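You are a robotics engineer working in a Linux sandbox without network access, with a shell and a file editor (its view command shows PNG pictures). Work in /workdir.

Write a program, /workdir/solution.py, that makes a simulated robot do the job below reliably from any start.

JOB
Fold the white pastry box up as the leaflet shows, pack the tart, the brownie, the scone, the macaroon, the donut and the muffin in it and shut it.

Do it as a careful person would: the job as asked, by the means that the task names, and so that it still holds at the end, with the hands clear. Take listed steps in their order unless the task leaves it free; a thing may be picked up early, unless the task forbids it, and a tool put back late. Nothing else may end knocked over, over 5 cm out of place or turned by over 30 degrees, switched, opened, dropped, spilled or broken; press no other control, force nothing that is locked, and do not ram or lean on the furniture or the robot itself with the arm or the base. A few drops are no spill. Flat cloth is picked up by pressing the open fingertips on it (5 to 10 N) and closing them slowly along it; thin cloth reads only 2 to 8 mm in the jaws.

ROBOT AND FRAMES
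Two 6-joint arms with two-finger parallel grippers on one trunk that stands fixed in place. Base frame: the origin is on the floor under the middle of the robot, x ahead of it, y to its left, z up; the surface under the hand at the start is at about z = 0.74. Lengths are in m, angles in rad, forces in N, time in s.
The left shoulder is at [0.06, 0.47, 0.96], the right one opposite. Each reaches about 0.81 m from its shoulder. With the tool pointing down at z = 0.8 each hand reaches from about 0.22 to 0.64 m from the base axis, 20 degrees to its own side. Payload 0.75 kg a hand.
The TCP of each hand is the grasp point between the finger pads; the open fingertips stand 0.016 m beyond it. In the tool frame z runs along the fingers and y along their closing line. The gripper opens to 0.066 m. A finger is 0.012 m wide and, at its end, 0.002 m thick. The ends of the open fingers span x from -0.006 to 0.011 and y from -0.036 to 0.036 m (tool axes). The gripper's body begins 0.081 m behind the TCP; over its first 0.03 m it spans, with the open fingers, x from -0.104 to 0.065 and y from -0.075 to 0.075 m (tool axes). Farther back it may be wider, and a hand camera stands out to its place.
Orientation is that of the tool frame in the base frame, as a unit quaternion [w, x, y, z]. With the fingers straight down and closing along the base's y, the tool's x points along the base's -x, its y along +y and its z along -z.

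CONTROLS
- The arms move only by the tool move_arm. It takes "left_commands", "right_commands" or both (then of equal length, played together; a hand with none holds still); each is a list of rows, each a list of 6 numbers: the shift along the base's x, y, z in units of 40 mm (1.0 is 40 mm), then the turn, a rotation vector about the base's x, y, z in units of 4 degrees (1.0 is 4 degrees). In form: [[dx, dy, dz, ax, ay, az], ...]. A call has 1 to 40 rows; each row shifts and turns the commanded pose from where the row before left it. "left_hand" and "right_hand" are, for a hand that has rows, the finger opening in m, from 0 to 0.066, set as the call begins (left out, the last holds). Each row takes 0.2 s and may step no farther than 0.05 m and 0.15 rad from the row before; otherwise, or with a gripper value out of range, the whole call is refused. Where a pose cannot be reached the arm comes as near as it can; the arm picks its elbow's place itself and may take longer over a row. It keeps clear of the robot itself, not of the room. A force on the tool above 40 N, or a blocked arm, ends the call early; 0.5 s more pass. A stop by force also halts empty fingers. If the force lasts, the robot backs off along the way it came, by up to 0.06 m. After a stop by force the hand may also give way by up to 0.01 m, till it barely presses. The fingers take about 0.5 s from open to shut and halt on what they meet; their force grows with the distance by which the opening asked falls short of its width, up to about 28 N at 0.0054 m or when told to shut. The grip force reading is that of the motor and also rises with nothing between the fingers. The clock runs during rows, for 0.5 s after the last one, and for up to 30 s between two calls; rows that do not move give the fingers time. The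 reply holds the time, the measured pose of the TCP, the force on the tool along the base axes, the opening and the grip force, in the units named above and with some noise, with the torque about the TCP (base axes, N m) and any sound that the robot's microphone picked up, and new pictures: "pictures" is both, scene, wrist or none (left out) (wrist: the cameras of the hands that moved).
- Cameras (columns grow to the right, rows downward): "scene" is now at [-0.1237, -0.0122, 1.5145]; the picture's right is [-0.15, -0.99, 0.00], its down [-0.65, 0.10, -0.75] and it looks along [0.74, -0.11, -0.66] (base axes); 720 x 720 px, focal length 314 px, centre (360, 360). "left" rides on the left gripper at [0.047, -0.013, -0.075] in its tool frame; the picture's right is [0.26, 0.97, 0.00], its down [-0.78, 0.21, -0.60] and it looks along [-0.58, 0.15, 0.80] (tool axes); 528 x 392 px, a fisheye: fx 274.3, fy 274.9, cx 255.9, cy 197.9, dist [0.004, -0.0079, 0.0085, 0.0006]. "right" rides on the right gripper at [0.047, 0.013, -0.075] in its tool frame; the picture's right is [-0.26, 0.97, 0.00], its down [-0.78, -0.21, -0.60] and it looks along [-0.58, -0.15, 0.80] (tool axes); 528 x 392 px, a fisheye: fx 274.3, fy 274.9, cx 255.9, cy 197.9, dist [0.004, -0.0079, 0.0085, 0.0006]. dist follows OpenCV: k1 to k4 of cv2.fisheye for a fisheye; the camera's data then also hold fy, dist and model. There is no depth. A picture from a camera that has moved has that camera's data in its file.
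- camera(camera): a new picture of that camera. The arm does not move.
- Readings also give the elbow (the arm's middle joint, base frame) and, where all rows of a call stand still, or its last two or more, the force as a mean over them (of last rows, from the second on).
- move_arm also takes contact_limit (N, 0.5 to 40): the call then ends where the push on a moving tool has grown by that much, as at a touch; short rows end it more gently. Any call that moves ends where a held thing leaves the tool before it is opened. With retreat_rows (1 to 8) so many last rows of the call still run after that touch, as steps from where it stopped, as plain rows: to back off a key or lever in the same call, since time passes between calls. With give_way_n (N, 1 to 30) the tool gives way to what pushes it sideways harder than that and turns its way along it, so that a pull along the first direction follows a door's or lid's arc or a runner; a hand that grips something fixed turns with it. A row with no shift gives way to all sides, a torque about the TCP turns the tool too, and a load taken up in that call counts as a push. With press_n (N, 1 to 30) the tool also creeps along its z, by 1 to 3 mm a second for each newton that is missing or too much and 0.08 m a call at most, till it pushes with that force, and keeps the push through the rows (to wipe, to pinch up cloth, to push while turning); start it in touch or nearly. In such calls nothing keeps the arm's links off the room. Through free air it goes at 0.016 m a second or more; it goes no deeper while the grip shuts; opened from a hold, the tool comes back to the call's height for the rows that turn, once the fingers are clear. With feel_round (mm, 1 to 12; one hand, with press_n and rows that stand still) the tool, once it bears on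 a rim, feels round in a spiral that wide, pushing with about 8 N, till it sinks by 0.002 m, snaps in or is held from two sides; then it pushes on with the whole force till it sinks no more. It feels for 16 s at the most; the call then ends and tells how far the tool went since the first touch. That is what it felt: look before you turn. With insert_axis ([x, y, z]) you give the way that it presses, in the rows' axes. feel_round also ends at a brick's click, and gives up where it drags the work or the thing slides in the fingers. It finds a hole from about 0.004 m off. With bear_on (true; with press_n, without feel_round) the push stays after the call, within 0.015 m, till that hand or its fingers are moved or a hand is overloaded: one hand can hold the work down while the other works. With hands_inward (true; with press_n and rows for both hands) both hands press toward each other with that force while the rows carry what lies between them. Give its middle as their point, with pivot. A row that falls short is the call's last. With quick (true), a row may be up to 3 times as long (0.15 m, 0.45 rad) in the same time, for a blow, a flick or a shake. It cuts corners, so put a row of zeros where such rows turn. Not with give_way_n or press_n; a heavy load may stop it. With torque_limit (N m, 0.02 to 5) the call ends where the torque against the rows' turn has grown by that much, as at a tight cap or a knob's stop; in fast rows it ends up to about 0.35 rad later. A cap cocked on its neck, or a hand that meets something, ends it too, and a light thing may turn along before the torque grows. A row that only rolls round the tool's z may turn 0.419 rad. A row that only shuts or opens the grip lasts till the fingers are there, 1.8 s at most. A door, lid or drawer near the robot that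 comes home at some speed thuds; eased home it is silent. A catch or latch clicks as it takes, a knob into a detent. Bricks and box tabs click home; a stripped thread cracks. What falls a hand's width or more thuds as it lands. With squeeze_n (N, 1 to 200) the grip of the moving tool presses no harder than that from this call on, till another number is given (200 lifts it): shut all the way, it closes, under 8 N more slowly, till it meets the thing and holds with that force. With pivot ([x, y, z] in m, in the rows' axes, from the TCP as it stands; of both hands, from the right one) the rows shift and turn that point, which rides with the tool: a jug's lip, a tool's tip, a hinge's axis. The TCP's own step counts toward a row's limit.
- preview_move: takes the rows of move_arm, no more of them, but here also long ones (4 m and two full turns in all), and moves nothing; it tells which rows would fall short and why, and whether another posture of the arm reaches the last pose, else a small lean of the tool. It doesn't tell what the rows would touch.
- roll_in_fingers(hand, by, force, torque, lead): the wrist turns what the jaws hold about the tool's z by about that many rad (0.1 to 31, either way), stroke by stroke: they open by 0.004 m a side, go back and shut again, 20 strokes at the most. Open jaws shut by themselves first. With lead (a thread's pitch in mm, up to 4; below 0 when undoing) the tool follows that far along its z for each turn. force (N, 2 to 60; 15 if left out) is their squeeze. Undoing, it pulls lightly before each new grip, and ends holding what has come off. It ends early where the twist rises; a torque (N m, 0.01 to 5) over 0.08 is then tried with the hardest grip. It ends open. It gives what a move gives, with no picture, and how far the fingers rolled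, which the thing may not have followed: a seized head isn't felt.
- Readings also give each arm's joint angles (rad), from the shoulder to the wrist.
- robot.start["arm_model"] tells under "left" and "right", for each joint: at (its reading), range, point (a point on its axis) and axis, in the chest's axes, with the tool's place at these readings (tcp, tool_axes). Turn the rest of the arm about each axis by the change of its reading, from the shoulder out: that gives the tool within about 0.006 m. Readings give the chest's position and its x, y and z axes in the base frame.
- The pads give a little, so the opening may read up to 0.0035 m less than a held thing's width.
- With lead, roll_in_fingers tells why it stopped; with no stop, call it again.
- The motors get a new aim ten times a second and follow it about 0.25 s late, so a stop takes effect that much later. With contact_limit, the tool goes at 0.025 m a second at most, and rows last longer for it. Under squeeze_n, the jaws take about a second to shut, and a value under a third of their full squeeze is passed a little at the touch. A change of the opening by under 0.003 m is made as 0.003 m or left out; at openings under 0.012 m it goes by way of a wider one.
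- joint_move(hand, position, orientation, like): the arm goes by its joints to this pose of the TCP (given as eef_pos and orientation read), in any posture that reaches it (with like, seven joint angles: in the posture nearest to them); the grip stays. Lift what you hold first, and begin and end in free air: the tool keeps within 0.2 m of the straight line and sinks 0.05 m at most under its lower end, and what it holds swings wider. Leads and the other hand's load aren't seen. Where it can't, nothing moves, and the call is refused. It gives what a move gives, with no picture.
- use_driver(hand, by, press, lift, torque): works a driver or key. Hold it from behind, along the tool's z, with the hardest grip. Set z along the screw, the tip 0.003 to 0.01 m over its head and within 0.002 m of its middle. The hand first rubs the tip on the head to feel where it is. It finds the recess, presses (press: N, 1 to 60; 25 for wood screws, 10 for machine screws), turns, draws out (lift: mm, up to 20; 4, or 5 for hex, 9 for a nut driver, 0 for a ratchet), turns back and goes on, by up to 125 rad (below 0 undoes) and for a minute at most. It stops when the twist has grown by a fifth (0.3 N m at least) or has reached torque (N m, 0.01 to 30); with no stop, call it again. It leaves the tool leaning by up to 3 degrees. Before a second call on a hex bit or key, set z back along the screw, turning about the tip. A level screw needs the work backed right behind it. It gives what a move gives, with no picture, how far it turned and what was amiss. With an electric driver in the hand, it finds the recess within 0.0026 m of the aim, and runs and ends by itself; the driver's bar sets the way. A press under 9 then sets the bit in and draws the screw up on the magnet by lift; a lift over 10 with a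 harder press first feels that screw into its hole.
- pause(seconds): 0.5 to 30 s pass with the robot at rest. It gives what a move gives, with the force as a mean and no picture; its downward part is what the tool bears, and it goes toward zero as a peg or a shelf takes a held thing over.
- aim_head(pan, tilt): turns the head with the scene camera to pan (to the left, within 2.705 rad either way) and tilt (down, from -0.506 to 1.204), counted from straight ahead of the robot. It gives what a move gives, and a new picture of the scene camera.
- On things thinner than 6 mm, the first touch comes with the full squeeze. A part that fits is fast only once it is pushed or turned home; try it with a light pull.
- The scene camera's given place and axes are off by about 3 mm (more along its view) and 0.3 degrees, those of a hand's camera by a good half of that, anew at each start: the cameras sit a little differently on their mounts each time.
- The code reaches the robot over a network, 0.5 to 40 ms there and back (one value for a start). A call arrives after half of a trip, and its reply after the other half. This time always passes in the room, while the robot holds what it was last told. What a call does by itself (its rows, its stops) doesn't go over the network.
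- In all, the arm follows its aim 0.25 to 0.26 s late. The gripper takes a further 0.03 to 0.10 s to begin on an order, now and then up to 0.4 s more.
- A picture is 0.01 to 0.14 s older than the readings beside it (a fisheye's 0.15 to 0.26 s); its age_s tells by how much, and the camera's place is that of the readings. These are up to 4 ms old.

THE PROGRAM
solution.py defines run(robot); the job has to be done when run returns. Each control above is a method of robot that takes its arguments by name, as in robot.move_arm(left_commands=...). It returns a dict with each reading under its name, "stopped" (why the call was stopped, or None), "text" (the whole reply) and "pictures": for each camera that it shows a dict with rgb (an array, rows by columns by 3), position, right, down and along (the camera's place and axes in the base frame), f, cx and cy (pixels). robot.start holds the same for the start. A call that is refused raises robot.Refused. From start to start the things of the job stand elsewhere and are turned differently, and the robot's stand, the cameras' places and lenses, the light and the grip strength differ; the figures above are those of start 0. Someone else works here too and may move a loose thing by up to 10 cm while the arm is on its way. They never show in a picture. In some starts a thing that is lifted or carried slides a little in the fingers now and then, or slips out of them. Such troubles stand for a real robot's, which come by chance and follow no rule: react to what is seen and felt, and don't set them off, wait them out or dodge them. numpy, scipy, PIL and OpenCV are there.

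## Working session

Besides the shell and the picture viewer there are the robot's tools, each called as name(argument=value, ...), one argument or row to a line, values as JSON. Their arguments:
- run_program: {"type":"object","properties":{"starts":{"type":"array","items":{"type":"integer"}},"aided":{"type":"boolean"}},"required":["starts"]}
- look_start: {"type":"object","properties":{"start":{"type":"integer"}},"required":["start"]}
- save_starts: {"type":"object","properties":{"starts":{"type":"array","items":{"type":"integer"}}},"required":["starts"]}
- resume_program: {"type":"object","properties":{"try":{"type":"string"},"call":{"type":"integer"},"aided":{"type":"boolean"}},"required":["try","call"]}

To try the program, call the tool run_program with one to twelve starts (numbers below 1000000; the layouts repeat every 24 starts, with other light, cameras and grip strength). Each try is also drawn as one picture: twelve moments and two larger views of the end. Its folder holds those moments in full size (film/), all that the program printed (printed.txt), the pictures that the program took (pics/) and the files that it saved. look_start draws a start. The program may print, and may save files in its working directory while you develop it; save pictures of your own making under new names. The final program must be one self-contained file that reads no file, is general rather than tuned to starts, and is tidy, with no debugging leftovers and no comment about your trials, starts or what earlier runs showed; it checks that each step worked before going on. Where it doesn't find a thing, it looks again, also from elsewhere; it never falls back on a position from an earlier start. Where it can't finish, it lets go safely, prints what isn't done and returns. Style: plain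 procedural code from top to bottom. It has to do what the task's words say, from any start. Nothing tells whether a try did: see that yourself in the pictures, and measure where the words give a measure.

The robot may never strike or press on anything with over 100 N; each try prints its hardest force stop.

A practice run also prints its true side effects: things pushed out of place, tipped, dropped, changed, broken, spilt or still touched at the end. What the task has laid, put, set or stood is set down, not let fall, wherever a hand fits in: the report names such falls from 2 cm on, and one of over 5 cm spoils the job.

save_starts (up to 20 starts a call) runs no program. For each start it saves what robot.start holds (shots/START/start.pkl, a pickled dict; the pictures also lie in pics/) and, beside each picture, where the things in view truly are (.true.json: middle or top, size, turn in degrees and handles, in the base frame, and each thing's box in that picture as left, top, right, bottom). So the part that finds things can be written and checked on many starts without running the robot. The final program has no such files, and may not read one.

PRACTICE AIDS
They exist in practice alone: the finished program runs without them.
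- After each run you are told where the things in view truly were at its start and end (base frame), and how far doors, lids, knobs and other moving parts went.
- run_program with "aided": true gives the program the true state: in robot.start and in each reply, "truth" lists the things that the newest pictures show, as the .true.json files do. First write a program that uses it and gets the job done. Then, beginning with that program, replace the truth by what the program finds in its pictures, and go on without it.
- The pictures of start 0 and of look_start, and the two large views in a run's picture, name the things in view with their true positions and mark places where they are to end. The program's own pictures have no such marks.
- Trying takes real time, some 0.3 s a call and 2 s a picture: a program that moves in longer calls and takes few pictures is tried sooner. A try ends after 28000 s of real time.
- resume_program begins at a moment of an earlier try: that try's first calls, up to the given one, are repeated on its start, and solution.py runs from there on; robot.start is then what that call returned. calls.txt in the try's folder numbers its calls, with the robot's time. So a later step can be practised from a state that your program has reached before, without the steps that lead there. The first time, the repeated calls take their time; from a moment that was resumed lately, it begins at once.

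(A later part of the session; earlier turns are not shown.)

```bash
cd /workdir && cat dev/p6_fold.py
```

```text
# ---------------------------------------------------------------- working at a crease
# A spot is a place on a crease with a way to stand over it: the jaws close across the crease, `finger`
# is the outer one, and the tool leans along the crease. Depths run inward from the crease, heights up
# from the table; a tilt leans the hand's body inward.

WIDTH = {'side': WALL, 'wing': 0.043, 'flap': 0.044, 'front': WALL, 'top': 0.054}


def crease_spot(name, offset, finger, lean):
    _, crease, reach, _ = PANELS[name]
    inward = -box_way(*reach)
    along = np.cross(inward, UP)
    tool = turn(inward, lean) @ tool_axes(np.arctan2(along[1], along[0]) + (np.pi if finger > 0 else 0))
    return {'name': name, 'at': box_point(*crease) + offset * along, 'inward': inward, 'along': along, 'tool': tool,
            'finger': finger, 'width': WIDTH[name.rstrip('+-')]}


def inner_tip(spot, opening):
    """The inner fingertip in the tool frame; the outer one for an opening below zero."""
    return lowest_corner(spot['tool'], -spot['finger'] * opening / 2)


def inner_pose(spot, depth, height, tilt, opening):
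    tool = turn(-spot['along'], tilt) @ spot['tool']
    return tip_pose(spot['at'] + depth * spot['inward'] + height * UP, tool, inner_tip(spot, opening))


def outer_pose(spot, depth, height, tilt, opening):
    return inner_pose(spot, depth, height, tilt, -opening)


def tip_heights(hand, spot):
    """Heights of the inner and the outer fingertip over the table."""
    return np.array([tip_now(hand, inner_tip(spot, s * jaws(hand)[0]))[2] - TABLE for s in (1, -1)])


def tip_depth(hand, spot):
    return (tip_now(hand, inner_tip(spot, jaws(hand)[0])) - spot['at']) @ spot['inward']


def pin(hand, spot, depth, height, tilt, opening, force, share=1.0, **options):
    """Press with the inner fingertip, which bears `share` of the force; the outer one bears the rest."""
    point = inner_tip(spot, (2 * share - 1) * opening)
    options = dict({'step': 0.004, 'degrees': 4.0}, **options)
    return move({hand: [inner_pose(spot, depth, height, tilt, opening)]}, push={hand: pressing(force, point)}, **options)


def land(hand, spot, depth):
    """Set the outer fingertip on the table with the inner one just over the card, `depth` inside the crease."""
    aim = depth
    for _ in range(3):
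        move({hand: [inner_pose(spot, aim, 0.012, -4.5, OPEN)]}, step=0.004)
        pin(hand, spot, aim, 0.0045, -4.5, OPEN, 10, share=0, wait=1)
        error = tip_depth(hand, spot) - depth
        print('   land',rep(hand,spot,''))
        if abs(error) < 0.0013:
            break
        aim -= 0.8 * error
    return aim


def feel_level(hand, spot, depth):
    """Heights at which the inner fingertip meets the card and the outer one the table."""
    outer = tip_heights(hand, spot)[1]
    pin(hand, spot, depth, CARD, 0.5, OPEN, 10, degrees=2, wait=1)
    return np.array([tip_heights(hand, spot)[0], outer])


def pinch_up(hand, spot, depth, touch, gap, tilts):
    """Pin the floor with the inner fingertip, catch the wall's edge with the outer one and tilt the hand.
    Returns the angle at which the wall was last felt between the fingers."""
    tilt = -np.degrees((touch[0] - touch[1] - gap) / OPEN) - 0.2
    for _ in range(3):
        pin(hand, spot, depth, touch[0], tilt, OPEN, 20, share=0.7 if gap else 0.5, degrees=1, wait=1)
        error = np.diff(tip_heights(hand, spot) - touch)[0] - gap
        if abs(error) < 0.0003 + gap:
            break
        tilt -= 1.3 * np.degrees(error / OPEN)
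    print('   pinned',rep(hand,spot,''))
    shift_aim(hand, np.outer([1, 1, 1, 1, 0, 0], 0.001 * spot['inward']), squeeze_n=7, **{hand + '_hand': 0.03 if gap else spot['width']})
    print('   closed',rep(hand,spot,''))
    depth, reached = tip_depth(hand, spot), 0.0
    for tilt in tilts:
        pin(hand, spot, depth + 0.002, touch[0], tilt, jaws(hand)[0], 18, degrees=5)
        opening, force = jaws(hand)
        print('   tilt',tilt,rep(hand,spot,''))
        if force < 2.5 or opening < spot['width'] - 0.002:
            break
        reached = np.degrees(np.arcsin(min((tip_heights(hand, spot)[1] - touch[1] + 2 * gap) / spot['width'], 1)))
    move({hand: [inner_pose(spot, depth, 0.008, tilt, jaws(hand)[0])]}, touching=(hand,), step=0.004, wait=1)
    move({hand: [inner_pose(spot, 0.006, 0.016, 0, OPEN)]}, grip={hand: OPEN}, squeeze_n=200, look=True)
    return reached


def spring_back(degrees):
    """The angle a crease keeps after it was bent this far."""
    return max(0.0, 0.55 * (degrees - 12))


def plan_pinch(hand, name, tilts):
    def poses(*option):
        return [inner_pose(crease_spot(name, *option), 0.008, 0.0, tilt, OPEN) for tilt in (-4, *tilts)]

    return best_of(hand, product(np.arange(-0.08, 0.081, 0.02), (1, -1), (0, 6, -6, 12, -12)), poses,
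                   lambda offset, finger, lean: (offset / 0.2) ** 2 + (lean / 12) ** 2)


def start_side(hand, name, tilts=(12, 22, 28), enough=30):
    """Pinch a side wall off the table till a fingertip fits under its edge."""
    option, trouble = plan_pinch(hand, name, tilts)
    print(name,option,trouble)
    depth, most, touch = OPEN - WIDTH[name.rstrip('+-')] - 0.0035, 0.0, None
    travel(hand, inner_pose(crease_spot(name, *option), depth, 0.018, -4.5, OPEN), grip={hand: OPEN}, squeeze_n=200, look=True)
    for attempt in range(6):
        look_close(hand)
        spot = crease_spot(name, *option)
        if most < 17:
            aim = land(hand, spot, depth - 0.001 * (attempt % 3))
            touch = feel_level(hand, spot, aim)
            print('touch',touch*1000,rep(hand,spot,''))
            most = max(most, pinch_up(hand, spot, aim, touch, 0.0, (8, 14)))
        else:
            most = max(most, pinch_up(hand, spot, aim, touch, 0.001, tilts))
        creases = ('top', 'inner') if name == 'top' else (name,)
        for crease in creases:
            state['x'][CREASE[crease]] = np.radians(spring_back(most / len(creases)))
        print('  most',most,ang(name))
        if most > enough:
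            break
    look_close(hand)
    return most


def sweep_pose(spot, angle, bite, tilt, opening):
    """The outer finger carries a flap at this angle, with the flap's edge `bite` above the fingertip."""
    angle, lean = np.radians(angle), np.radians(min(-tilt, 90 - angle))
    depth = -spot['width'] * np.cos(angle) + bite * np.sin(lean)
    return outer_pose(spot, depth, max(spot['width'] * np.sin(angle) - bite * np.cos(lean) + CARD, 0.002), tilt, opening)


SWEEP_OPENING = 0.03


def plan_sweep(hand, name, offsets, tilts):
    def poses(offset, finger, lean, tilt):
        spot = crease_spot(name, offset, finger, lean)
        return [sweep_pose(spot, angle, 0.012, tilt, SWEEP_OPENING) for angle in (0, 90, 150)]

    option, trouble = best_of(hand, product(offsets, (1, -1), range(-40, 41, 10), tilts), poses,
                              lambda offset, finger, lean, tilt: ((offset - offsets[0]) / 0.15) ** 2 + (lean / 55) ** 2
                              + ((tilt - tilts[0]) / 25) ** 2, SWEEP_OPENING)
    print('sweep',name,option,trouble)
    return option[:3], option[3], poses(*option)


def press_flat(hand, spot, tilt, force=25, patience=10):
    """Bear on a flap that has been swept over till it lies nearly flat."""
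    finger = inner_tip(spot, -SWEEP_OPENING)
    for _ in range(patience):
        height = tip_heights(hand, spot)[1]
        if height < 0.009:
            return True
        angle = 180 - np.degrees(np.arcsin(np.clip((height - 0.002) / 0.042, 0, 1)))
        move({hand: [sweep_pose(spot, angle + 3, 0.011, tilt, SWEEP_OPENING)]}, push={hand: pressing(force, finger)}, wait=8)
        print('   flat',rep(hand,spot,''),state['reply'][hand+'_ft_force'])
    return False


def sweep_over(hand, spot, tilt, start):
    """Get the outer finger under a wall's edge, carry the wall over till it stops, and let it spring back."""
    finger, bite = inner_tip(spot, -SWEEP_OPENING), max(0.004, WALL * np.sin(np.radians(start)))
    tcp, tool = sweep_pose(spot, start, bite, tilt, SWEEP_OPENING)
    move({hand: [(tcp - 0.009 * spot['inward'], tool)]}, push={hand: pressing(2, finger)}, step=0.006, wait=1)
    move({hand: [(tcp, tool)]}, push={hand: pressing(5, finger, spot['inward'])}, step=0.003, wait=1)
    print('   under',rep(hand,spot,''))
    poses = [sweep_pose(spot, angle, bite + 0.002, tilt, SWEEP_OPENING) for angle in np.arange(start + 8, 60, 8)]
    move({hand: poses}, push={hand: pressing(4, finger, spot['inward'])}, step=0.012)
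    poses = [sweep_pose(spot, angle, 0.014, tilt, SWEEP_OPENING) for angle in range(70, 161, 10)]
    move({hand: poses}, touching=(hand,), step=0.012)
    press_flat(hand, spot, tilt)
    move({hand: poses[-2::-1] + [raised(poses[0], 0.09)]}, touching=(hand,), step=0.015, look=True)


FRONT_HOLDS = [(x, -0.182) for x in (0, 0.03, -0.03, 0.06, -0.06)]


def fold_side(hand, name):
    option, tilt, poses = plan_sweep(hand, name, (0.0, 0.03, -0.03, 0.06, -0.06), (-18, -12))
    hold_for(hand, poses, SWEEP_OPENING, FRONT_HOLDS)
    angle = np.degrees(state['x'][CREASE[name]])
    spot = crease_spot(name, *option)
    tcp, tool = sweep_pose(spot, angle, 0.0, tilt, SWEEP_OPENING)
    travel(hand, (tcp - 0.01 * spot['inward'] + 0.012 * UP, tool), grip={hand: SWEEP_OPENING}, look=True)
    look_close(hand)
    sweep_over(hand, crease_spot(name, *option), tilt, angle)
    return judge_crease(hand, name, (angle, 45, 79)) == 79


def ear_pose(name, flip, lean, angle, height=0.036, slant=4):
    """The jaws hold an ear, bent by this angle, near its free end; the side wall is held nearly upright."""
    end, inward = box_way(*PANELS[name][2]), -box_way(*PANELS[PANELS[name][0]][2])
    swing = turn(np.cross(inward, UP), slant) @ turn(np.cross(end, inward), angle)
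    tool = tool_axes(np.arctan2(end[1], end[0]) + flip * np.pi, end, lean)
    hinge = box_point(0, 0, CARD) + EAR_Y * end - SIDE_X * inward
    return tip_pose(hinge + swing @ (0.04 * end + height * UP), swing @ tool)


def plan_ear(hand, name):
    return best_of(hand, product((0, 1), range(-20, 21, 5)),
                   lambda flip, lean: [ear_pose(name, flip, lean, angle) for angle in range(-30, 151, 30)],
                   lambda flip, lean: (lean / 30) ** 2, 0.01)


def fold_ear(hand, name):
    option, trouble = plan_ear(hand, name)
    print('ear',name,option,trouble)
    hold_for(hand, [ear_pose(name, *option, angle) for angle in range(-30, 151, 30)], 0.02, FRONT_HOLDS)
    travel(hand, ear_pose(name, *option, -30, 0.07), grip={hand: 0.055}, squeeze_n=200, look=True)
    look_close(hand)
    move({hand: [ear_pose(name, *option, -30)]}, step=0.01)
    set_jaws(hand, 0.0, 200, 4)
    print('  grasp',jaws(hand))
    move({hand: [ear_pose(name, *option, angle) for angle in range(-24, 153, 8)]}, degrees=8.2, touching=(hand,), wait=2, look=True)
    print('  end',jaws(hand),parts(state['reply']))
    move({hand: [ear_pose(name, *option, angle, slant=(angle - 112) / 8) for angle in range(144, 79, -8)]}, degrees=8.2, touching=(hand,))
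    set_jaws(hand, 0.025)
    move({hand: [ear_pose(name, *option, 80, 0.075, 0)]})
    state['x'][CREASE[name]] = np.radians(78)



FLOOR_HOLDS = [(x, y) for y in (0.02, 0.045, 0.07) for x in (0, 0.025, -0.025)]
RAISE_PATH = [(-0.088, 0.012), (-0.078, 0.035), (-0.06, 0.053), (-0.035, 0.064), (-0.012, 0.066)]
ROLL_PATH = [(-0.1, 0.046, -30, 0.02), (-0.08, 0.052, -30, 0.02), (-0.06, 0.072, -30, 0.02), (-0.036, 0.086, -30, 0.02), (-0.02, 0.09, -30, 0.046),
             (0.0, 0.092, -30, 0.046), (0.019, 0.087, -30, 0.046), (0.031, 0.076, -30, 0.046), (0.0375, 0.064, -30, 0.046),
             (0.038, 0.054, -26, 0.045), (0.033, 0.039, -20, 0.038), (0.028, 0.032, -16, 0.032), (0.023, 0.027, -12, 0.026),
             (0.017, 0.023, -8, 0.02), (0.011, 0.021, -5, 0.013), (0.006, 0.02, -3, 0.007)]


def tipped_pose(sign, y, flip, lean, pitch, height=0.028):
    """The jaws hold a side wall while the box is tipped up about its front crease."""
    across, back = box_way(sign, 0), box_way(0, 1)
    slant, tip = turn(np.cross(UP, across), 0), turn(box_way(1, 0), pitch)
    tool = tip @ slant @ tool_axes(box_heading(90 + 180 * flip), -back, lean)
    return tip_pose(box_point(0, -END_Y) + tip @ ((END_Y + y) * back + SIDE_X * across + height * slant @ UP), tool)


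def tip_front(most=45):
    """Crease the front wall: the right hand pins it while the left one tips the box up by a side wall."""
    def poses(*option):
        return [tipped_pose(*option, pitch) for pitch in (0, 15, 30, most)]

    option, trouble = best_of('left', product((-1, 1), (0.05, 0.03), (0, 1), (20, 10)), poses,
                              lambda sign, y, flip, lean: 0.1 * (lean < 20) + 0.1 * (y < 0.05), 0.01)
    print('tip',option,trouble)
    hold_for('left', poses(*option), 0.01, [(x, -0.141) for x in (0, 0.01, -0.01)])
    travel('left', tipped_pose(*option, 0, 0.07), grip={'left': 0.04}, squeeze_n=200, look=True)
    look_close('left')
    move({'left': [tipped_pose(*option, 0)]}, step=0.01)
    set_jaws('left', 0.0, 200, 4)
    print('  grasp',jaws('left'))
    move({'left': [tipped_pose(*option, pitch) for pitch in range(5, most + 1, 5)]}, touching=('left',), step=0.014, wait=1, look=True)
    print(parts(state['reply']),jaws('left')); snapshot('scene')
    move({'left': [tipped_pose(*option, pitch) for pitch in range(most - 5, 19, -5)]}, touching=('left',), step=0.014)
    lift_off('right', 0.07)
    move({'left': [tipped_pose(*option, pitch) for pitch in range(15, -1, -5)]}, touching=('left',), step=0.014)
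    set_jaws('left', 0.03)
    move({'left': [tipped_pose(*option, 0, 0.08)]})
    state['x'][CREASE['front']] = np.radians(spring_back(most))


def plan_front(poses, tilts, opening):
    option, trouble = best_of('right', product((0.0, 0.012, -0.012), (1, -1), range(-30, 31, 10), tilts),
                              lambda offset, finger, lean, tilt: poses(crease_spot('front', offset, finger, lean), tilt),
                              lambda offset, finger, lean, tilt: (offset / 0.12) ** 2 + (lean / 55) ** 2 + ((tilt - tilts[0]) / 25) ** 2,
                              opening)
    print('front',option,trouble)
    return option[:3], option[3]


def raise_front():
    def poses(spot, tilt):
        return [outer_pose(spot, depth, height, tilt, SWEEP_OPENING) for depth, height in RAISE_PATH]

    option, tilt = plan_front(poses, (-25, -32), SWEEP_OPENING)
    spot = crease_spot('front', *option)
    hold_for('right', poses(spot, tilt), SWEEP_OPENING, FLOOR_HOLDS)
    travel('right', outer_pose(spot, -0.115, 0.04, tilt, SWEEP_OPENING), grip={'right': SWEEP_OPENING}, look=True)
    look_close('right')
    spot = crease_spot('front', *option)
    path, finger = poses(spot, tilt), inner_tip(spot, -SWEEP_OPENING)
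    move({'right': [outer_pose(spot, -0.115, 0.012, tilt, SWEEP_OPENING), path[0]]}, step=0.008, touching=('right',))
    for p in path[1:]:
        move({'right': [p]}, push={'right': pressing(2, finger, spot['inward'])}, step=0.01, look=True)
        print(in_box(tip_now('right',finger))*1000,parts(state['reply']))
    move({'right': [outer_pose(spot, -0.03, 0.085, tilt, SWEEP_OPENING), outer_pose(spot, -0.06, 0.11, tilt, SWEEP_OPENING)]}, look=True)
    print(parts(state['reply']))


def hook_pose(spot, angle, tilt, grasp=0.02, slope=None):
    """The jaws hold the inner wall, `grasp` from the top crease, while the front wall stands at `angle`."""
    top = spot['at'] + 0.054 * (np.sin(np.radians(angle)) * UP - np.cos(np.radians(angle)) * spot['inward'])
    outward = turn(-spot['along'], tilt if slope is None else slope) @ UP
    return tip_pose(top + grasp * outward, turn(-spot['along'], tilt) @ spot['tool'])


def hook_front(most=62):
    """Crease the wall's top: the left hand takes the inner wall by its faces and tilts it toward the lid."""
    angle = np.degrees(state['x'][CREASE['front']])
    option, trouble = best_of('left', product((0.0, 0.015, -0.015), (1, -1), range(-20, 21, 10)),
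                              lambda *o: [hook_pose(crease_spot('front', *o), angle - 18, tilt) for tilt in (-15, 10, 35, most)],
                              lambda offset, finger, lean: (offset / 0.1) ** 2 + (lean / 40) ** 2, 0.01)
    print('hook',option,trouble)
    travel('left', hook_pose(crease_spot('front', *option), angle, -15, 0.065, angle - 180), height=0.11, grip={'left': 0.06}, squeeze_n=200, look=True)
    look_close('left')
    spot = crease_spot('front', *option)
    move({'left': [hook_pose(spot, angle, -15, 0.022, angle - 185)]}, step=0.01)
    set_jaws('left', 0.0, 200, 5)
    print('  grasp',jaws('left'))
    for tilt in (10,35,most):
        move({'left': [hook_pose(spot, angle - 18, t) for t in np.linspace(tilt-20,tilt,5)]}, touching=('left',), degrees=6, look=True)
        print(jaws('left'),parts(state['reply']))
    move({'left': [hook_pose(spot, angle, tilt) for tilt in range(most - 7, 9, -7)]}, touching=('left',), degrees=7.1)
    set_jaws('left', 0.035)
    move({'left': [hook_pose(spot, angle, 10, 0.075)]})


def roll_front():
    def poses(spot, tilt):
        return [inner_pose(spot, *step) for step in ROLL_PATH]

    option, tilt = plan_front(poses, (-15,), 0.046)
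    spot = crease_spot('front', *option)
    hold_for('right', poses(spot, tilt), 0.046, FLOOR_HOLDS)
    travel('right', inner_pose(spot, -0.11, 0.085, -30, 0.02), grip={'right': 0.02}, height=0.11, look=True)
    look_close('right')
    spot = crease_spot('front', *option)
    def show(): print(in_box(tip_now('right',inner_tip(spot,-jaws('right')[0])))*1000,in_box(tip_now('right',inner_tip(spot,jaws('right')[0])))[1:]*1000,jaws('right'),parts(state['reply']))
    for pose, step in zip(poses(spot, tilt), ROLL_PATH):
        move({'right': [pose]}, grip={'right': step[3]}, push={'right': pressing(2.5, inner_tip(spot, step[3]), spot['inward'] if step[1] > 0.07 else -UP)}, step=0.008, look=True); show()
    save_state()
    move({'right': [pose]}, grip={'right': 0.0}, touching=('right',), wait=4, look=True); show()
    move({'right': [pose]}, grip={'right': 0.012}, touching=('right',), wait=2, look=True); show()
    move({'right': [pose]}, grip={'right': 0.03}, touching=('right',), wait=2, look=True); show()
```

```bash
cd /workdir && cat dev/p7_lid.py dev/dbg.py; for e in 17 21 18 27; do echo "#### e$e"; cat dev/e$e.py; done; cat mke.sh mk.sh st.sh last.sh l2.sh sv.sh
```

```text
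# ---------------------------------------------------------------- the lid

def frame_of(name, **degrees):
    """A panel's frame, with some creases at other angles than they have now."""
    angles = state['x'][CREASES].copy()
    for crease, angle in degrees.items():
        angles[HINGES.index(crease)] = np.radians(angle)
    return panel_frames(state['x'][BOX], angles)[name]


def grasp_pose(frame, point, way, flip):
    """The jaws hold a panel by its faces; `point` is the TCP and `way` the fingers' direction on the flat blank."""
    rotation, shift = frame
    along, across = rotation @ unit([*way, 0]), flip * rotation[:, 2]
    return rotation @ np.array(point) + shift, np.column_stack([np.cross(across, along), across, along])


def front_grasp(offset, flip, lean, pitch=0, height=0.036):
    way = np.sin(np.radians(lean)), np.cos(np.radians(lean))
    return grasp_pose(frame_of('front', floor=pitch), (offset, -END_Y - height, 0.0023), way, flip)


def pitch_box(pitch):
    option, trouble = best_of('right', product((0.0, -0.03, -0.06), (1, -1), range(-40, 41, 10)),
                              lambda *o: [front_grasp(*o, p) for p in (0, pitch)],
                              lambda offset, flip, lean: (offset / 0.15) ** 2 + (lean / 60) ** 2, 0.01)
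    print('pitch',option,trouble)
    travel('right', front_grasp(*option, 0, 0.085), grip={'right': 0.03}, squeeze_n=200, look=True)
    look_close('right')
    move({'right': [front_grasp(*option)]}, step=0.01)
    set_jaws('right', 0.0, 200, 4)
    print('  grasp',jaws('right'))
    return option


def carry_box(hand, target, pitch):
    """Move the box that a hand has grasped to another pose and pitch."""
    rotation, shift = frame_of('floor')
    tcp, tool = state['arm'][hand]['goal']
    held = (rotation.T @ (tcp - shift), rotation.T @ tool)
    moved = np.r_[BOX, CREASE['floor']]
    start, poses = state['x'][moved].copy(), []
    for share in np.linspace(0.1, 1, 10):
        state['x'][moved] = start + share * (np.r_[target, np.radians(pitch)] - start)
        rotation, shift = frame_of('floor')
        poses.append((rotation @ held[0] + shift, rotation @ held[1]))
    move({hand: poses}, touching=(hand,), wait=1)
    reset([CREASE['floor']], np.radians(pitch), 0.05 if pitch else 0.002)


def wing_grasp(name, flip, angle, back=0.0):
    side = PANELS[name][2][0]
    return grasp_pose(frame_of(name, **{name: angle}), (side * (LID_X + 0.031), 0.342 + back, 0.0), (0, -1), flip)


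def spin_wing(name, most=125):
    option, trouble = best_of('left', [(1,), (-1,)], lambda flip: [wing_grasp(name, flip, angle) for angle in (0, 45, 90, most)],
                              lambda flip: 0.0, 0.01)
    print('wing',name,option,trouble)
    travel('left', wing_grasp(name, *option, 0, 0.06), height=0.2, grip={'left': 0.05}, squeeze_n=200, look=True)
    loosen([CREASE['floor'], CREASE['back']], 0.03)
    look_close('left', 0.01)
    move({'left': [wing_grasp(name, *option, 0)]}, step=0.01)
    set_jaws('left', 0.0, 200, 4)
    print('  grasp',jaws('left'))
    move({'left': [wing_grasp(name, *option, angle) for angle in np.linspace(0, most, 17)[1:]]}, degrees=8.2, touching=('left',), wait=1, look=True)
    print('  end',jaws('left'),parts(state['reply'])); snapshot('scene'); print(parts(state['reply']))
    move({'left': [wing_grasp(name, *option, angle) for angle in np.linspace(most, 70, 8)[1:]]}, degrees=8.2, touching=('left',))
    set_jaws('left', 0.025)
    move({'left': [wing_grasp(name, *option, 70, 0.1)]})
    state['x'][CREASE[name]] = np.radians(68)


def flap_grasp(flip, angle, back=0.0):
    return grasp_pose(frame_of('flap', flap=angle), (0.0, 0.402 + back, 0.0), (0, -1), flip)


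def swing_flap(most=135):
    option, trouble = best_of('left', [(1,), (-1,)], lambda flip: [flap_grasp(flip, angle) for angle in (0, 45, 90, most)],
                              lambda flip: 0.0, 0.01)
    print('flap',option,trouble)
    travel('left', flap_grasp(*option, 0, 0.04), height=0.2, grip={'left': 0.05}, squeeze_n=200, look=True)
    loosen([CREASE['floor'], CREASE['back']], 0.03)
    look_close('left', 0.01)
    move({'left': [flap_grasp(*option, 0)]}, step=0.01)
    set_jaws('left', 0.0, 200, 4)
    print('  grasp',jaws('left'))
    move({'left': [flap_grasp(*option, angle) for angle in np.linspace(0, most, 24)[1:]]}, degrees=8.2, touching=('left',), wait=1, look=True)
    print('  end',jaws('left'),parts(state['reply'])); snapshot('scene'); print(parts(state['reply']))
    move({'left': [flap_grasp(*option, angle) for angle in np.linspace(most, 75, 10)[1:]]}, degrees=8.2, touching=('left',))
    set_jaws('left', 0.025)
    move({'left': [flap_grasp(*option, 75, 0.05)]})
    state['x'][CREASE['flap']] = np.radians(75)


FLATTEN = ((0.051, 5, 0.06), (0.053, 11, 0.054), (0.055, 17, 0.049), (0.057, 22, 0.044), (0.058, 25, 0.038), (0.058, 23, 0.031),
           (0.058, 19, 0.025), (0.057, 15, 0.021))


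def flatten(name):
    """Pin the lid with one fingertip and fold a wing or the flap flat onto it with the other."""
    def poses(*option):
        return [inner_pose(crease_spot(name, *option), depth, 0.0, tilt, opening) for depth, tilt, opening in FLATTEN[::2]]

    option, trouble = best_of('left', product((0.0, 0.02, -0.02), (1, -1), (0, 10, -10, 20, -20)), poses,
                              lambda offset, finger, lean: (offset / 0.1) ** 2 + (lean / 30) ** 2, 0.04)
    print('flatten',name,option,trouble)
    travel('left', inner_pose(crease_spot(name, *option), 0.028, 0.06, 3, OPEN), grip={'left': OPEN}, squeeze_n=200, look=True)
    look_close('left')
    spot = crease_spot(name, *option)
    move({'left': [inner_pose(spot, 0.028, 0.015, 3, OPEN), inner_pose(spot, 0.05, 0.008, 3, OPEN)]}, step=0.01)
    pin('left', spot, 0.05, 0.0, 3, OPEN, 20, wait=1)
    print(rep('left',spot,'pin'))
    for depth, tilt, opening in FLATTEN:
        pin('left', spot, depth, 0.0, tilt, opening, 20, grip={'left': opening}, wait=1)
    pin('left', spot, depth, 0.0, tilt, opening, 20, wait=12, look=True)
    print(rep('left',spot,'held'))
    for depth, tilt, opening in FLATTEN[-3::-3]:
        pin('left', spot, depth - 0.006, 0.0, tilt, opening, 6, grip={'left': opening}, look=True)
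    move({'left': [inner_pose(spot, 0.044, 0.07, 0, OPEN)]}, grip={'left': OPEN}, look=True)
    print(rep('left',spot,''))
    state['x'][CREASE[name]] = np.radians(95)


EAR_PINCH = ((0.034, 0.044), (0.0, 0.046), (-0.014, 0.04), (-0.024, 0.03), (-0.03, 0.018), (-0.034, 0.003))


def ear_pinch_pose(name, finger, lean, beyond, opening, height=0.03):
    side = PANELS[name][0]
    spot = crease_spot(side, (EAR_Y + beyond) * PANELS[name][2][1] * PANELS[side][2][0], finger, lean)
    return outer_pose(spot, -0.001 - min(opening / 8, 0.003), height, 0, opening)


def pinch_ear(hand, name):
    """Press an ear flat against its side wall, so that it stays inside the box's end."""
    option, trouble = best_of(hand, product((1, -1), range(-20, 21, 10)),
                              lambda *o: [ear_pinch_pose(name, *o, *step) for step in EAR_PINCH],
                              lambda finger, lean: (lean / 30) ** 2, 0.04)
    print('pinch',name,option,trouble)
    travel(hand, ear_pinch_pose(name, *option, *EAR_PINCH[0], 0.075), grip={hand: EAR_PINCH[0][1]}, squeeze_n=200, look=True)
    look_close(hand)
    for beyond, opening in EAR_PINCH:
        move({hand: [ear_pinch_pose(name, *option, beyond, opening)]}, grip={hand: opening}, touching=(hand,), step=0.01, look=True)
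        print('  ',beyond,jaws(hand),ang(name),ang(PANELS[name][0]))
    set_jaws(hand, 0.0, 200, 4)
    print('  ',jaws(hand))
    for beyond, opening in EAR_PINCH[-3:0:-1]:
        move({hand: [ear_pinch_pose(name, *option, beyond, opening)]}, grip={hand: opening}, touching=(hand,), step=0.01)
    move({hand: [ear_pinch_pose(name, *option, 0.02, 0.046), ear_pinch_pose(name, *option, 0.02, 0.046, 0.075)]}, look=True)
    print('  ',ang(name),ang(PANELS[name][0]))
    state['x'][CREASE[name]] = np.radians(92)


def push_pose(heading, back, lid, y=0.31, retreat=0.0):
    """The shut fingertips bear on the outside of the lid."""
    rotation, shift = frame_of('lid', floor=0, back=back, lid=lid)
    way = about_z(box_heading(heading))[:, 0]
    tool = tool_axes(box_heading(heading), way, np.interp(back + lid, (45, 110, 180), (65, 50, 25)))
    return tip_pose(rotation @ [0, y, -0.002] + shift - retreat * tool[:, 2], tool)


def raise_back():
    """The right hand tips the box till the left one gets under the lid, which then stands the back wall up."""
    path = [(back, 0) for back in range(25, 91, 5)] + [(90, lid) for lid in range(5, 31, 5)]
    option, trouble = best_of('left', product(range(-90, -29, 15)), lambda heading: [push_pose(heading, *step) for step in path[::3]],
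                              lambda heading: ((heading + 90) / 90) ** 2, 0.0)
    print('raise',option,trouble)
    tcp, tool = push_pose(*option, *path[0])
    travel('left', (tcp + box_way(0, 0.1), tool), height=0.09, grip={'left': 0.0})
    carry_box('right', state['x'][BOX].copy(), 26)
    move({'left': [(tcp, tool)]})
    carry_box('right', state['x'][BOX].copy(), 0)
    snapshot('scene'); print(parts(state['reply']))
    for k in range(0,len(path),4):
        move({'left': [push_pose(*option, *step) for step in path[k:k+4]]}, touching=('left',), wait=1, look=True); print(path[k:k+4][-1],parts(state['reply']))
    snapshot('scene'); print(parts(state['reply']))
    move({'left': [push_pose(*option, *step) for step in path[:0:-1]]}, touching=('left',))
    state['x'][CREASE['back']] = np.radians(40)
    return option


def backstop_pose(end, gap, lean=40):
    """The open fingertips stand outside the front wall (end -1) or the back wall (end 1)."""
    return tip_pose(box_point(0, end * (END_Y + 0.004 + gap), 0.032), tool_axes(box_heading(-90 * end), box_way(0, -end), lean))


TUCK_PATH = ((0.027, 0.125), (0.027, 0.108), (0.058, 0.099), (0.058, 0.077), (0.03, 0.081), (0.03, 0.052))
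TUCK_TILT, TUCK_OPENING = -25, 0.046


def tuck_flap():
    option, _ = plan_front(lambda spot, tilt: [inner_pose(spot, *step, tilt, TUCK_OPENING) for step in TUCK_PATH], (TUCK_TILT,), TUCK_OPENING)
    spot = crease_spot('front', *option)
    lift_off('right', 0.04)
    move({'right': [inner_pose(spot, -0.03, 0.125, TUCK_TILT, TUCK_OPENING)]}, grip={'right': TUCK_OPENING}, look=True)
    state['x'][[CREASE['back'], CREASE['lid']]] = np.radians([90, 73])
    look_close('right')
    spot = crease_spot('front', *option)
    poses = [inner_pose(spot, *step, TUCK_TILT, TUCK_OPENING) for step in TUCK_PATH]
    move({'right': poses[:2]}, step=0.01, touching=('right',)); show('on lid')
    lift_off('left', 0.04)
    move({'left': [raised(backstop_pose(1, 0.02), 0.1), backstop_pose(1, 0.02), backstop_pose(1, 0.0)]}, grip={'left': 0.04}); show('backed'); save_state()
    for pose in poses[2:]:
        move({'right': [pose]}, step=0.005, touching=('right',), look=True); show(str(in_box(tip_now('right',inner_tip(spot,-TUCK_OPENING)))*1000))
    move({'right': [pose]}, push={'right': pressing(12, inner_tip(spot, TUCK_OPENING))}, wait=30, look=True); show('pressed')
    move({'right': [poses[-2], poses[0]]}, step=0.004, touching=('right',), look=True); show('off')
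    move({'left': [backstop_pose(1, 0.04), raised(backstop_pose(1, 0.04), 0.1)]},look=True); show('clear')
import pickle, time
np.set_printoptions(linewidth=200, precision=1, suppress=True)
LOG = []
def parts(r):
    out=[]
    for t in r.get('truth',[]):
        n=t['name'].replace('white pastry box','').strip().replace('left ','-').replace('right ','+').replace(' wall','').replace('lid ','')
        if 'now' in t and abs(t['now'])>0.5: out.append(f"{n}={t['now']:.0f}")
        elif n=='': out.append(f"BOX{t['centre']} {t['yaw']:.0f} t{t['tilt']}")
    return ' | '.join(out)
_take=take_reply
def take_reply(reply):
    _take(reply); state['calls']=state.get('calls',0)+1
    if reply.get('pictures'): LOG.append((state['calls'],state.get('tag',''),reply,state['x'].copy(),state['cov'].copy()))
    extra=[l for l in reply['text'].split('\n') if l and not l.startswith(('left_','right_','chest','head','time','left joints','right joints','stops so far','taken'))]
    if extra: print('  !!',state['calls'],[e[:150] for e in extra])
    return reply
def say(tag,hand,point=TIP):
    a=state['arm'][hand]; p,R=pose_now(hand); g=a['goal']; r=state['reply']
    print(state['calls'],tag,hand[0],'tip',in_box(p+R@point)*1000,'err',(p+R@point-g[0]-g[1]@point)@about_z(state['x'][BOX[2]])*1000,np.degrees(rotvec(R@g[1].T)),'F',np.array(r[hand+'_ft_force']).round(),'w%.1f/%.0f'%(r[hand+'_grip_width']*1000,r[hand+'_finger_force']),parts(r) if r.get('pictures') else '')
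def dump():
    pickle.dump((LOG,state['mount']),open('log.pkl','wb'))
def save_state():
    s={k:v for k,v in state.items() if k not in('robot','reply','views')}
    pickle.dump(s,open('state_%d.pkl'%state['calls'],'wb'))
def view_pose(hand,target,heading,lean,height):
    way=np.array([np.cos(heading),np.sin(heading),0]); tool=tool_axes(heading,way,lean)
    down=np.radians(26+lean)
    cam=np.array([target[0],target[1],TABLE+height])-way*height*np.tan(down)
    return cam-tool@state['mount'][hand][0],tool
def setup(robot):
    start_estimate(); start_arms(robot); state['calls']=0
    V={c:make_view(robot.start,c) for c in robot.start['pictures']}
    state['mount']={h:find_mount(V[h]) for h in HANDS}
    pose,sc=find_blank(V['scene']); reset(BOX,pose,[0.02,0.02,0.05])
    fit_view(V['scene'],(4,3,2,2)); accept(V['scene'])
    fit_view(V['left'],(12,8,5,3,2),rough_aim(V['left'])); accept(V['left'])
    for h in HANDS: fix_aim(h)
    for hand,looks in (('left',((0,0.1,-60,-10,0.26),(0,-0.05,-100,15,0.2),(0,0.05,0,-20,0.2),(0.0,0.2,20,0,0.2))),('right',((0,-0.08,80,15,0.24),(0,-0.1,40,25,0.19),(0,-0.13,110,25,0.17)))):
        for k,(x,y,hd,lean,ht) in enumerate(looks):
            move({hand:[view_pose(hand,box_point(x,y),np.radians(hd),lean,ht)]},look=True)
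            v=make_view(state['reply'],hand)
            f=fit_view(v,(12,8,5,3,2),rough_aim(v) if k==0 else None); accept(v); say('cal %d %.2f'%f,hand)
        print(hand,state['x'][ARM[hand]]*1000,state['x'][BOX]*1000,state['arm'][hand]['trim'].T.ravel()*1000)
CALLS=[]
class Spy:
    def __init__(s,robot): s.r=robot; s.start=robot.start
    def __getattr__(s,name):
        f=getattr(s.r,name)
        def g(**k):
            r=f(**k); CALLS.append((name,k,{a:b for a,b in r.items() if a!='pictures'})); return r
        return g
def dump_calls():
    pickle.dump(CALLS,open('calls.pkl','wb'))
def heights(h):
    p,R=pose_now(h); w=state['reply'][h+'_grip_width']
    return np.array([in_box(p+R@[x,s*w/2,0.016])[2] for s in (1,-1) for x in (-0.001,0.009)])*1000
TRUE_NAMES={'left side':'side-','right side':'side+','left front ear':'front ear-','right front ear':'front ear+','left back ear':'back ear-','right back ear':'back ear+','front wall':'front','wall top':'top','inner wall':'inner','back wall':'back','lid':'lid','left lid wing':'wing-','right lid wing':'wing+','lid flap':'flap'}
def true_box(r):
    T={t['name'].replace('white pastry box','').strip():t for t in r.get('truth',[])}
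    if '' not in T: return None
    b=np.r_[T['']['centre'][:2],np.radians(T['']['yaw'])]
    return b
def follow_truth():
    r=state['reply']; b=true_box(r)
    if b is None: return
    if 'bias' not in state: state['bias']=state['x'][BOX]-b
    state['x'][BOX]=b+state['bias']
    for t in r['truth']:
        n=TRUE_NAMES.get(t['name'].replace('white pastry box','').strip())
        if n: state['x'][CREASE[n]]=np.radians(t['now'])
def load_state(robot,blob):
    import base64
    state.update(pickle.loads(base64.b64decode(blob))); state['robot']=robot; state['reply']=robot.start
    if len(state['x'])<43+len(HINGES):
        state['x']=np.r_[state['x'],0]; state['cov']=np.pad(state['cov'],(0,1)); state['cov'][-1,-1]=0.002**2
def peek(tag=''):
    v=snapshot('scene'); print(state['calls'],tag,parts(state['reply'])); follow_truth(); return v
NAMES={v:k for k,v in TRUE_NAMES.items()}
def ang(name):
    t=[t['now'] for t in state['reply'].get('truth',[]) if t['name'].replace('white pastry box','').strip()==NAMES[name]]
    return t[0] if t else -99
def rep(hand,spot,t):
    h=tip_heights(hand,spot)*1000; w,f=jaws(hand)
    tilt=np.degrees(np.arcsin((h[1]-h[0])/1000/max(w,0.003)).clip(-2,2))
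    return '%s(D%.1f z%.1f/%.1f w%.1f f%.0f%s)'%(t,tip_depth(hand,spot)*1000,h[0],h[1],w*1000,f,' A=%.1f'%ang(spot['name']) if state['reply'].get('pictures') else '')
MIDS={'floor':(0,0),'front':(0,-0.1305),'top':(0,-0.159),'inner':(0,-0.187),'back':(0,0.1305),'lid':(0,0.2575),'flap':(0,0.3805)}
for _s,_t in ((1,'+'),(-1,'-')): MIDS.update({'side'+_t:(_s*0.127,0),'front ear'+_t:(_s*0.127,-0.1315),'back ear'+_t:(_s*0.127,0.131),'wing'+_t:(_s*0.119,0.2575)})
def follow_truth():
    r=state['reply']; b=true_box(r); seen={}
    for t in r.get('truth',[]):
        k=t['name'].replace('white pastry box','').strip(); n='floor' if k=='' else TRUE_NAMES.get(k)
        if n: seen[n]=t['centre']
        if n and n!='floor': state['x'][CREASE[n]]=np.radians(t['now'])
    if b is None: return
    def res(p):
        fr=panel_frames(p,state['x'][CREASES])
        return np.r_[np.concatenate([(fr[n][0]@[*MIDS[n],0]+fr[n][1]-c)[:2] for n,c in seen.items()]),(p[2]-b[2])*0.1]
    b=least_squares(res,b,loss='soft_l1',f_scale=0.001).x
    if 'bias' not in state: state['bias']=state['x'][BOX]-b
    state['x'][BOX]=b+state['bias']
def peek2():
    snapshot('scene'); return state['reply']

def truth_pose(r):
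    b=true_box(r); seen={}; A=state['x'][CREASES].copy()
    for t in r.get('truth',[]):
        k=t['name'].replace('white pastry box','').strip(); n='floor' if k=='' else TRUE_NAMES.get(k)
        if n: seen[n]=t['centre']
        if n and n!='floor': A[HINGES.index(n)]=np.radians(t['now'])
    if b is None: return None,A
    def res(p):
        fr=panel_frames(p,A)
        return np.r_[np.concatenate([(fr[n][0]@[*MIDS[n],0]+fr[n][1]-c)[:2] for n,c in seen.items()]),(p[2]-b[2])*0.1]
    return least_squares(res,b,loss='soft_l1',f_scale=0.001).x,A
def truth_error():
    b,A=truth_pose(state['reply'])
    return None if b is None else (state['x'][BOX]-b)*1000
def see(tag='',moved=0.01):
    v=snapshot('scene'); state['x'][CREASES]=truth_pose(state['reply'])[1]
    loosen(BOX,[moved,moved,4*moved]); f=fit_view(v,(8,5,3,2,2)); accept(v)
    print(state['calls'],tag,parts(state['reply']),'fit %d %.2f'%f,truth_error())
def shift(hand,target):
    target=np.array(target)
    for k in range(3):
        d=np.r_[target[:2]-state['x'][BOX[:2]],0.1*(target[2]-state['x'][BOX[2]])]
        if np.abs(d).max()<0.012: break
        hold(hand,plan_hold(hand,[(0,0),(0,0.03)])[0],10); slide_box(hand,target); lift_off(hand,0.07); see()

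def resync():
    for h in HANDS:
        state['arm'][h]['trim'][:]=0; state['arm'][h]['doubt']=np.tile(np.diag([0.004 ** 2, 0.002 ** 2]), (6, 1, 1)); state['arm'][h]['doubt'][1, 1, 1] = 0.004 ** 2
        forget_aim(h); fix_aim(h)
        g=state['arm'][h]['goal']
        for d in (0.02,0.005,0.02): move({h:[(g[0]+d*UP+[d/2,0,0],g[1])]})

def cheat(bias=(0,0.0065,0.003)):
    snapshot('scene'); b,A=truth_pose(state['reply']); state['x'][CREASES]=A; reset(BOX,b+bias,[0.002,0.002,0.01]); print(state['calls'],'cheat',parts(state['reply']))
#### e17
def run(robot):
    load_state(robot,BLOB)
    for name in ('side+','side-'):
        print(fold_side('left',name)); look_over(); save_state()
    for name in ('back ear-','front ear-','back ear+','front ear+'):
        fold_ear('left',name); look_over(); save_state()
    dump()
    print(' '*3500)
#### e21
def run(robot):
    load_state(robot,BLOB)
    for name in ('side+','side-'): state['x'][CREASE[name]]=np.radians(90)
    for name in ('back ear-','front ear-','back ear+','front ear+'): state['x'][CREASE[name]]=np.radians(-41)
    for name in ('back ear-','front ear-','back ear+','front ear+'):
        fold_ear('left',name); look_over()
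    save_state()
    lift_off('right',0.07); shift('left',(0.41,0.22,0.0)); save_state()
    tip_front(); see(); save_state()
    raise_front(); see(); save_state()
    lift_off('left',0.07); travel('right',rest_pose('right'),height=0.12)
    hook_front(); see(); save_state()
    shift('left',(0.41,0.155,0.0)); save_state()
    roll_front(); see(); save_state()
    print(' '*3500)
#### e18
def fine():
    return ' '.join('%s=%.1f'%(n,ang(n)) for n in ('front','top','inner'))
def run(robot):
    load_state(robot,BLOB)
    spot = crease_spot('front', -0.012, 1, -30)
    def show(): print(in_box(tip_now('right',inner_tip(spot,-jaws('right')[0])))*1000,jaws('right'),state['reply']['right_ft_force'],fine())
    for n in (7,14,200):
        move({'right':[outer_pose(spot,-0.009,0.02,0,0.024)]},grip={'right':0.024},squeeze_n=200,step=0.004,look=True); look_close('right'); spot = crease_spot('front', -0.012, 1, -30)
        move({'right':[outer_pose(spot,-0.0012,0.02,0,0.007)]},grip={'right':0.0},squeeze_n=n,wait=7,touching=('right',),look=True); show()
        move({'right':[outer_pose(spot,-0.0012,0.008,0,0.007)]},push={'right':pressing(min(2*n,30))},step=0.002,wait=3,look=True); show()
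        move({'right':[outer_pose(spot,-0.0012,in_box(tip_now('right'))[2]-0.003,0,0.007)]},wait=2,touching=('right',),look=True); show()
    set_jaws('right',0.03)
    print(state['sounds']); see(); save_state()
    print(' '*3500)
#### e27
def show(t=''):
    a=parts(state['reply']); snapshot('scene'); print(state['calls'],t,' | '.join(x for x in sorted(set(a.split(' | '))|set(parts(state['reply']).split(' | '))) if not any(k in x for k in ('ear','inner','top','front','side'))))
def run(robot):
    load_state(robot,BLOB); cheat()
    for name in ('back ear-','back ear+'): pinch_ear('left',name)
    for name in ('wing-','wing+'): flatten(name)
    cheat(); save_state()
    option=raise_back(); save_state()
    move({'left':[push_pose(*option,b,0,0.28) for b in range(35,91,5)]+[push_pose(*option,90,l,0.28) for l in range(5,16,5)]},touching=('left',),look=True); show()
    set_jaws('right',0.02); g=state['arm']['right']['goal']
    move({'right':[(g[0]+[0,0,0.04],g[1]),(g[0]+[0,-0.06,0.04],g[1])]})
    move({'right':[backstop_pose(-1,0.02),backstop_pose(-1,0.0)]},grip={'right':0.04},look=True)
    move({'left':[push_pose(*option,90,l,0.27) for l in range(23,74,5)]},touching=('left',),step=0.01,look=True); show('73'); save_state()
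    tuck_flap()
    take_reply(robot.pause(seconds=20)); show('later')
    print(' '*3500)
#!/bin/bash
./mk.sh $(cd dev; ls p[0-9]_*.py) dbg.py state.py "$@"
#!/bin/bash
cd /workdir/dev; cat "$@" > /workdir/solution.py
#!/bin/bash
# st.sh run_dir call -> dev/state.py
python - "$1" "$2" <<'P'
import sys,base64,glob
f=glob.glob(f'/workdir/runs/{sys.argv[1]}*/state_{sys.argv[2]}.pkl')[0]
open('/workdir/dev/state.py','w').write('BLOB=%r\n'%base64.b64encode(open(f,'rb').read()).decode())
print(f)
P
#!/bin/bash
# usage: last.sh [first line] [last line] [width]
d=$(ls -d /workdir/runs/* | tail -1); grep -v '^\.\?$' $d/printed.txt | sed -n "${1:-1},${2:-400}p" | sed "s/BOX\[/B[/; s/, 0.741\]/]/" | grep -v "^ *$" | cut -c1-${3:-170}
#!/bin/bash
./last.sh ${1:-1} ${2:-400} 900 | sed -E 's/\| [-+]?(side|front ear|back ear|front|inner|wall top)=[0-9]+ //g' | cut -c1-${3:-200}
#!/bin/bash
# sv.sh run camera first last cols [crop l t r b] [scale]
python - "$@" <<'P'
import sys,glob
from PIL import Image
a=sys.argv[1:]
fs=sorted(glob.glob(f'/workdir/runs/{a[0]}*/pics/*_{a[1]}.png'),key=lambda f:int(f.split('/')[-1].split('_')[0]))[int(a[2]):int(a[3]) or None]
cols=int(a[4]); crop=tuple(map(int,a[5:9])) if len(a)>8 else None; sc=float(a[9]) if len(a)>9 else (float(a[5]) if len(a)==6 else 1)
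ims=[Image.open(f).convert('RGB') for f in fs]
ims=[im.crop(crop) if crop else im for im in ims]
w,h=int(ims[0].size[0]*sc),int(ims[0].size[1]*sc)
m=Image.new('RGB',(w*cols,h*((len(ims)+cols-1)//cols)))
for i,im in enumerate(ims): m.paste(im.resize((w,h),Image.LANCZOS),(w*(i%cols),h*(i//cols)))
m.save('/workdir/pics/m.png'); print([f.split('/')[-1] for f in fs])
P
```

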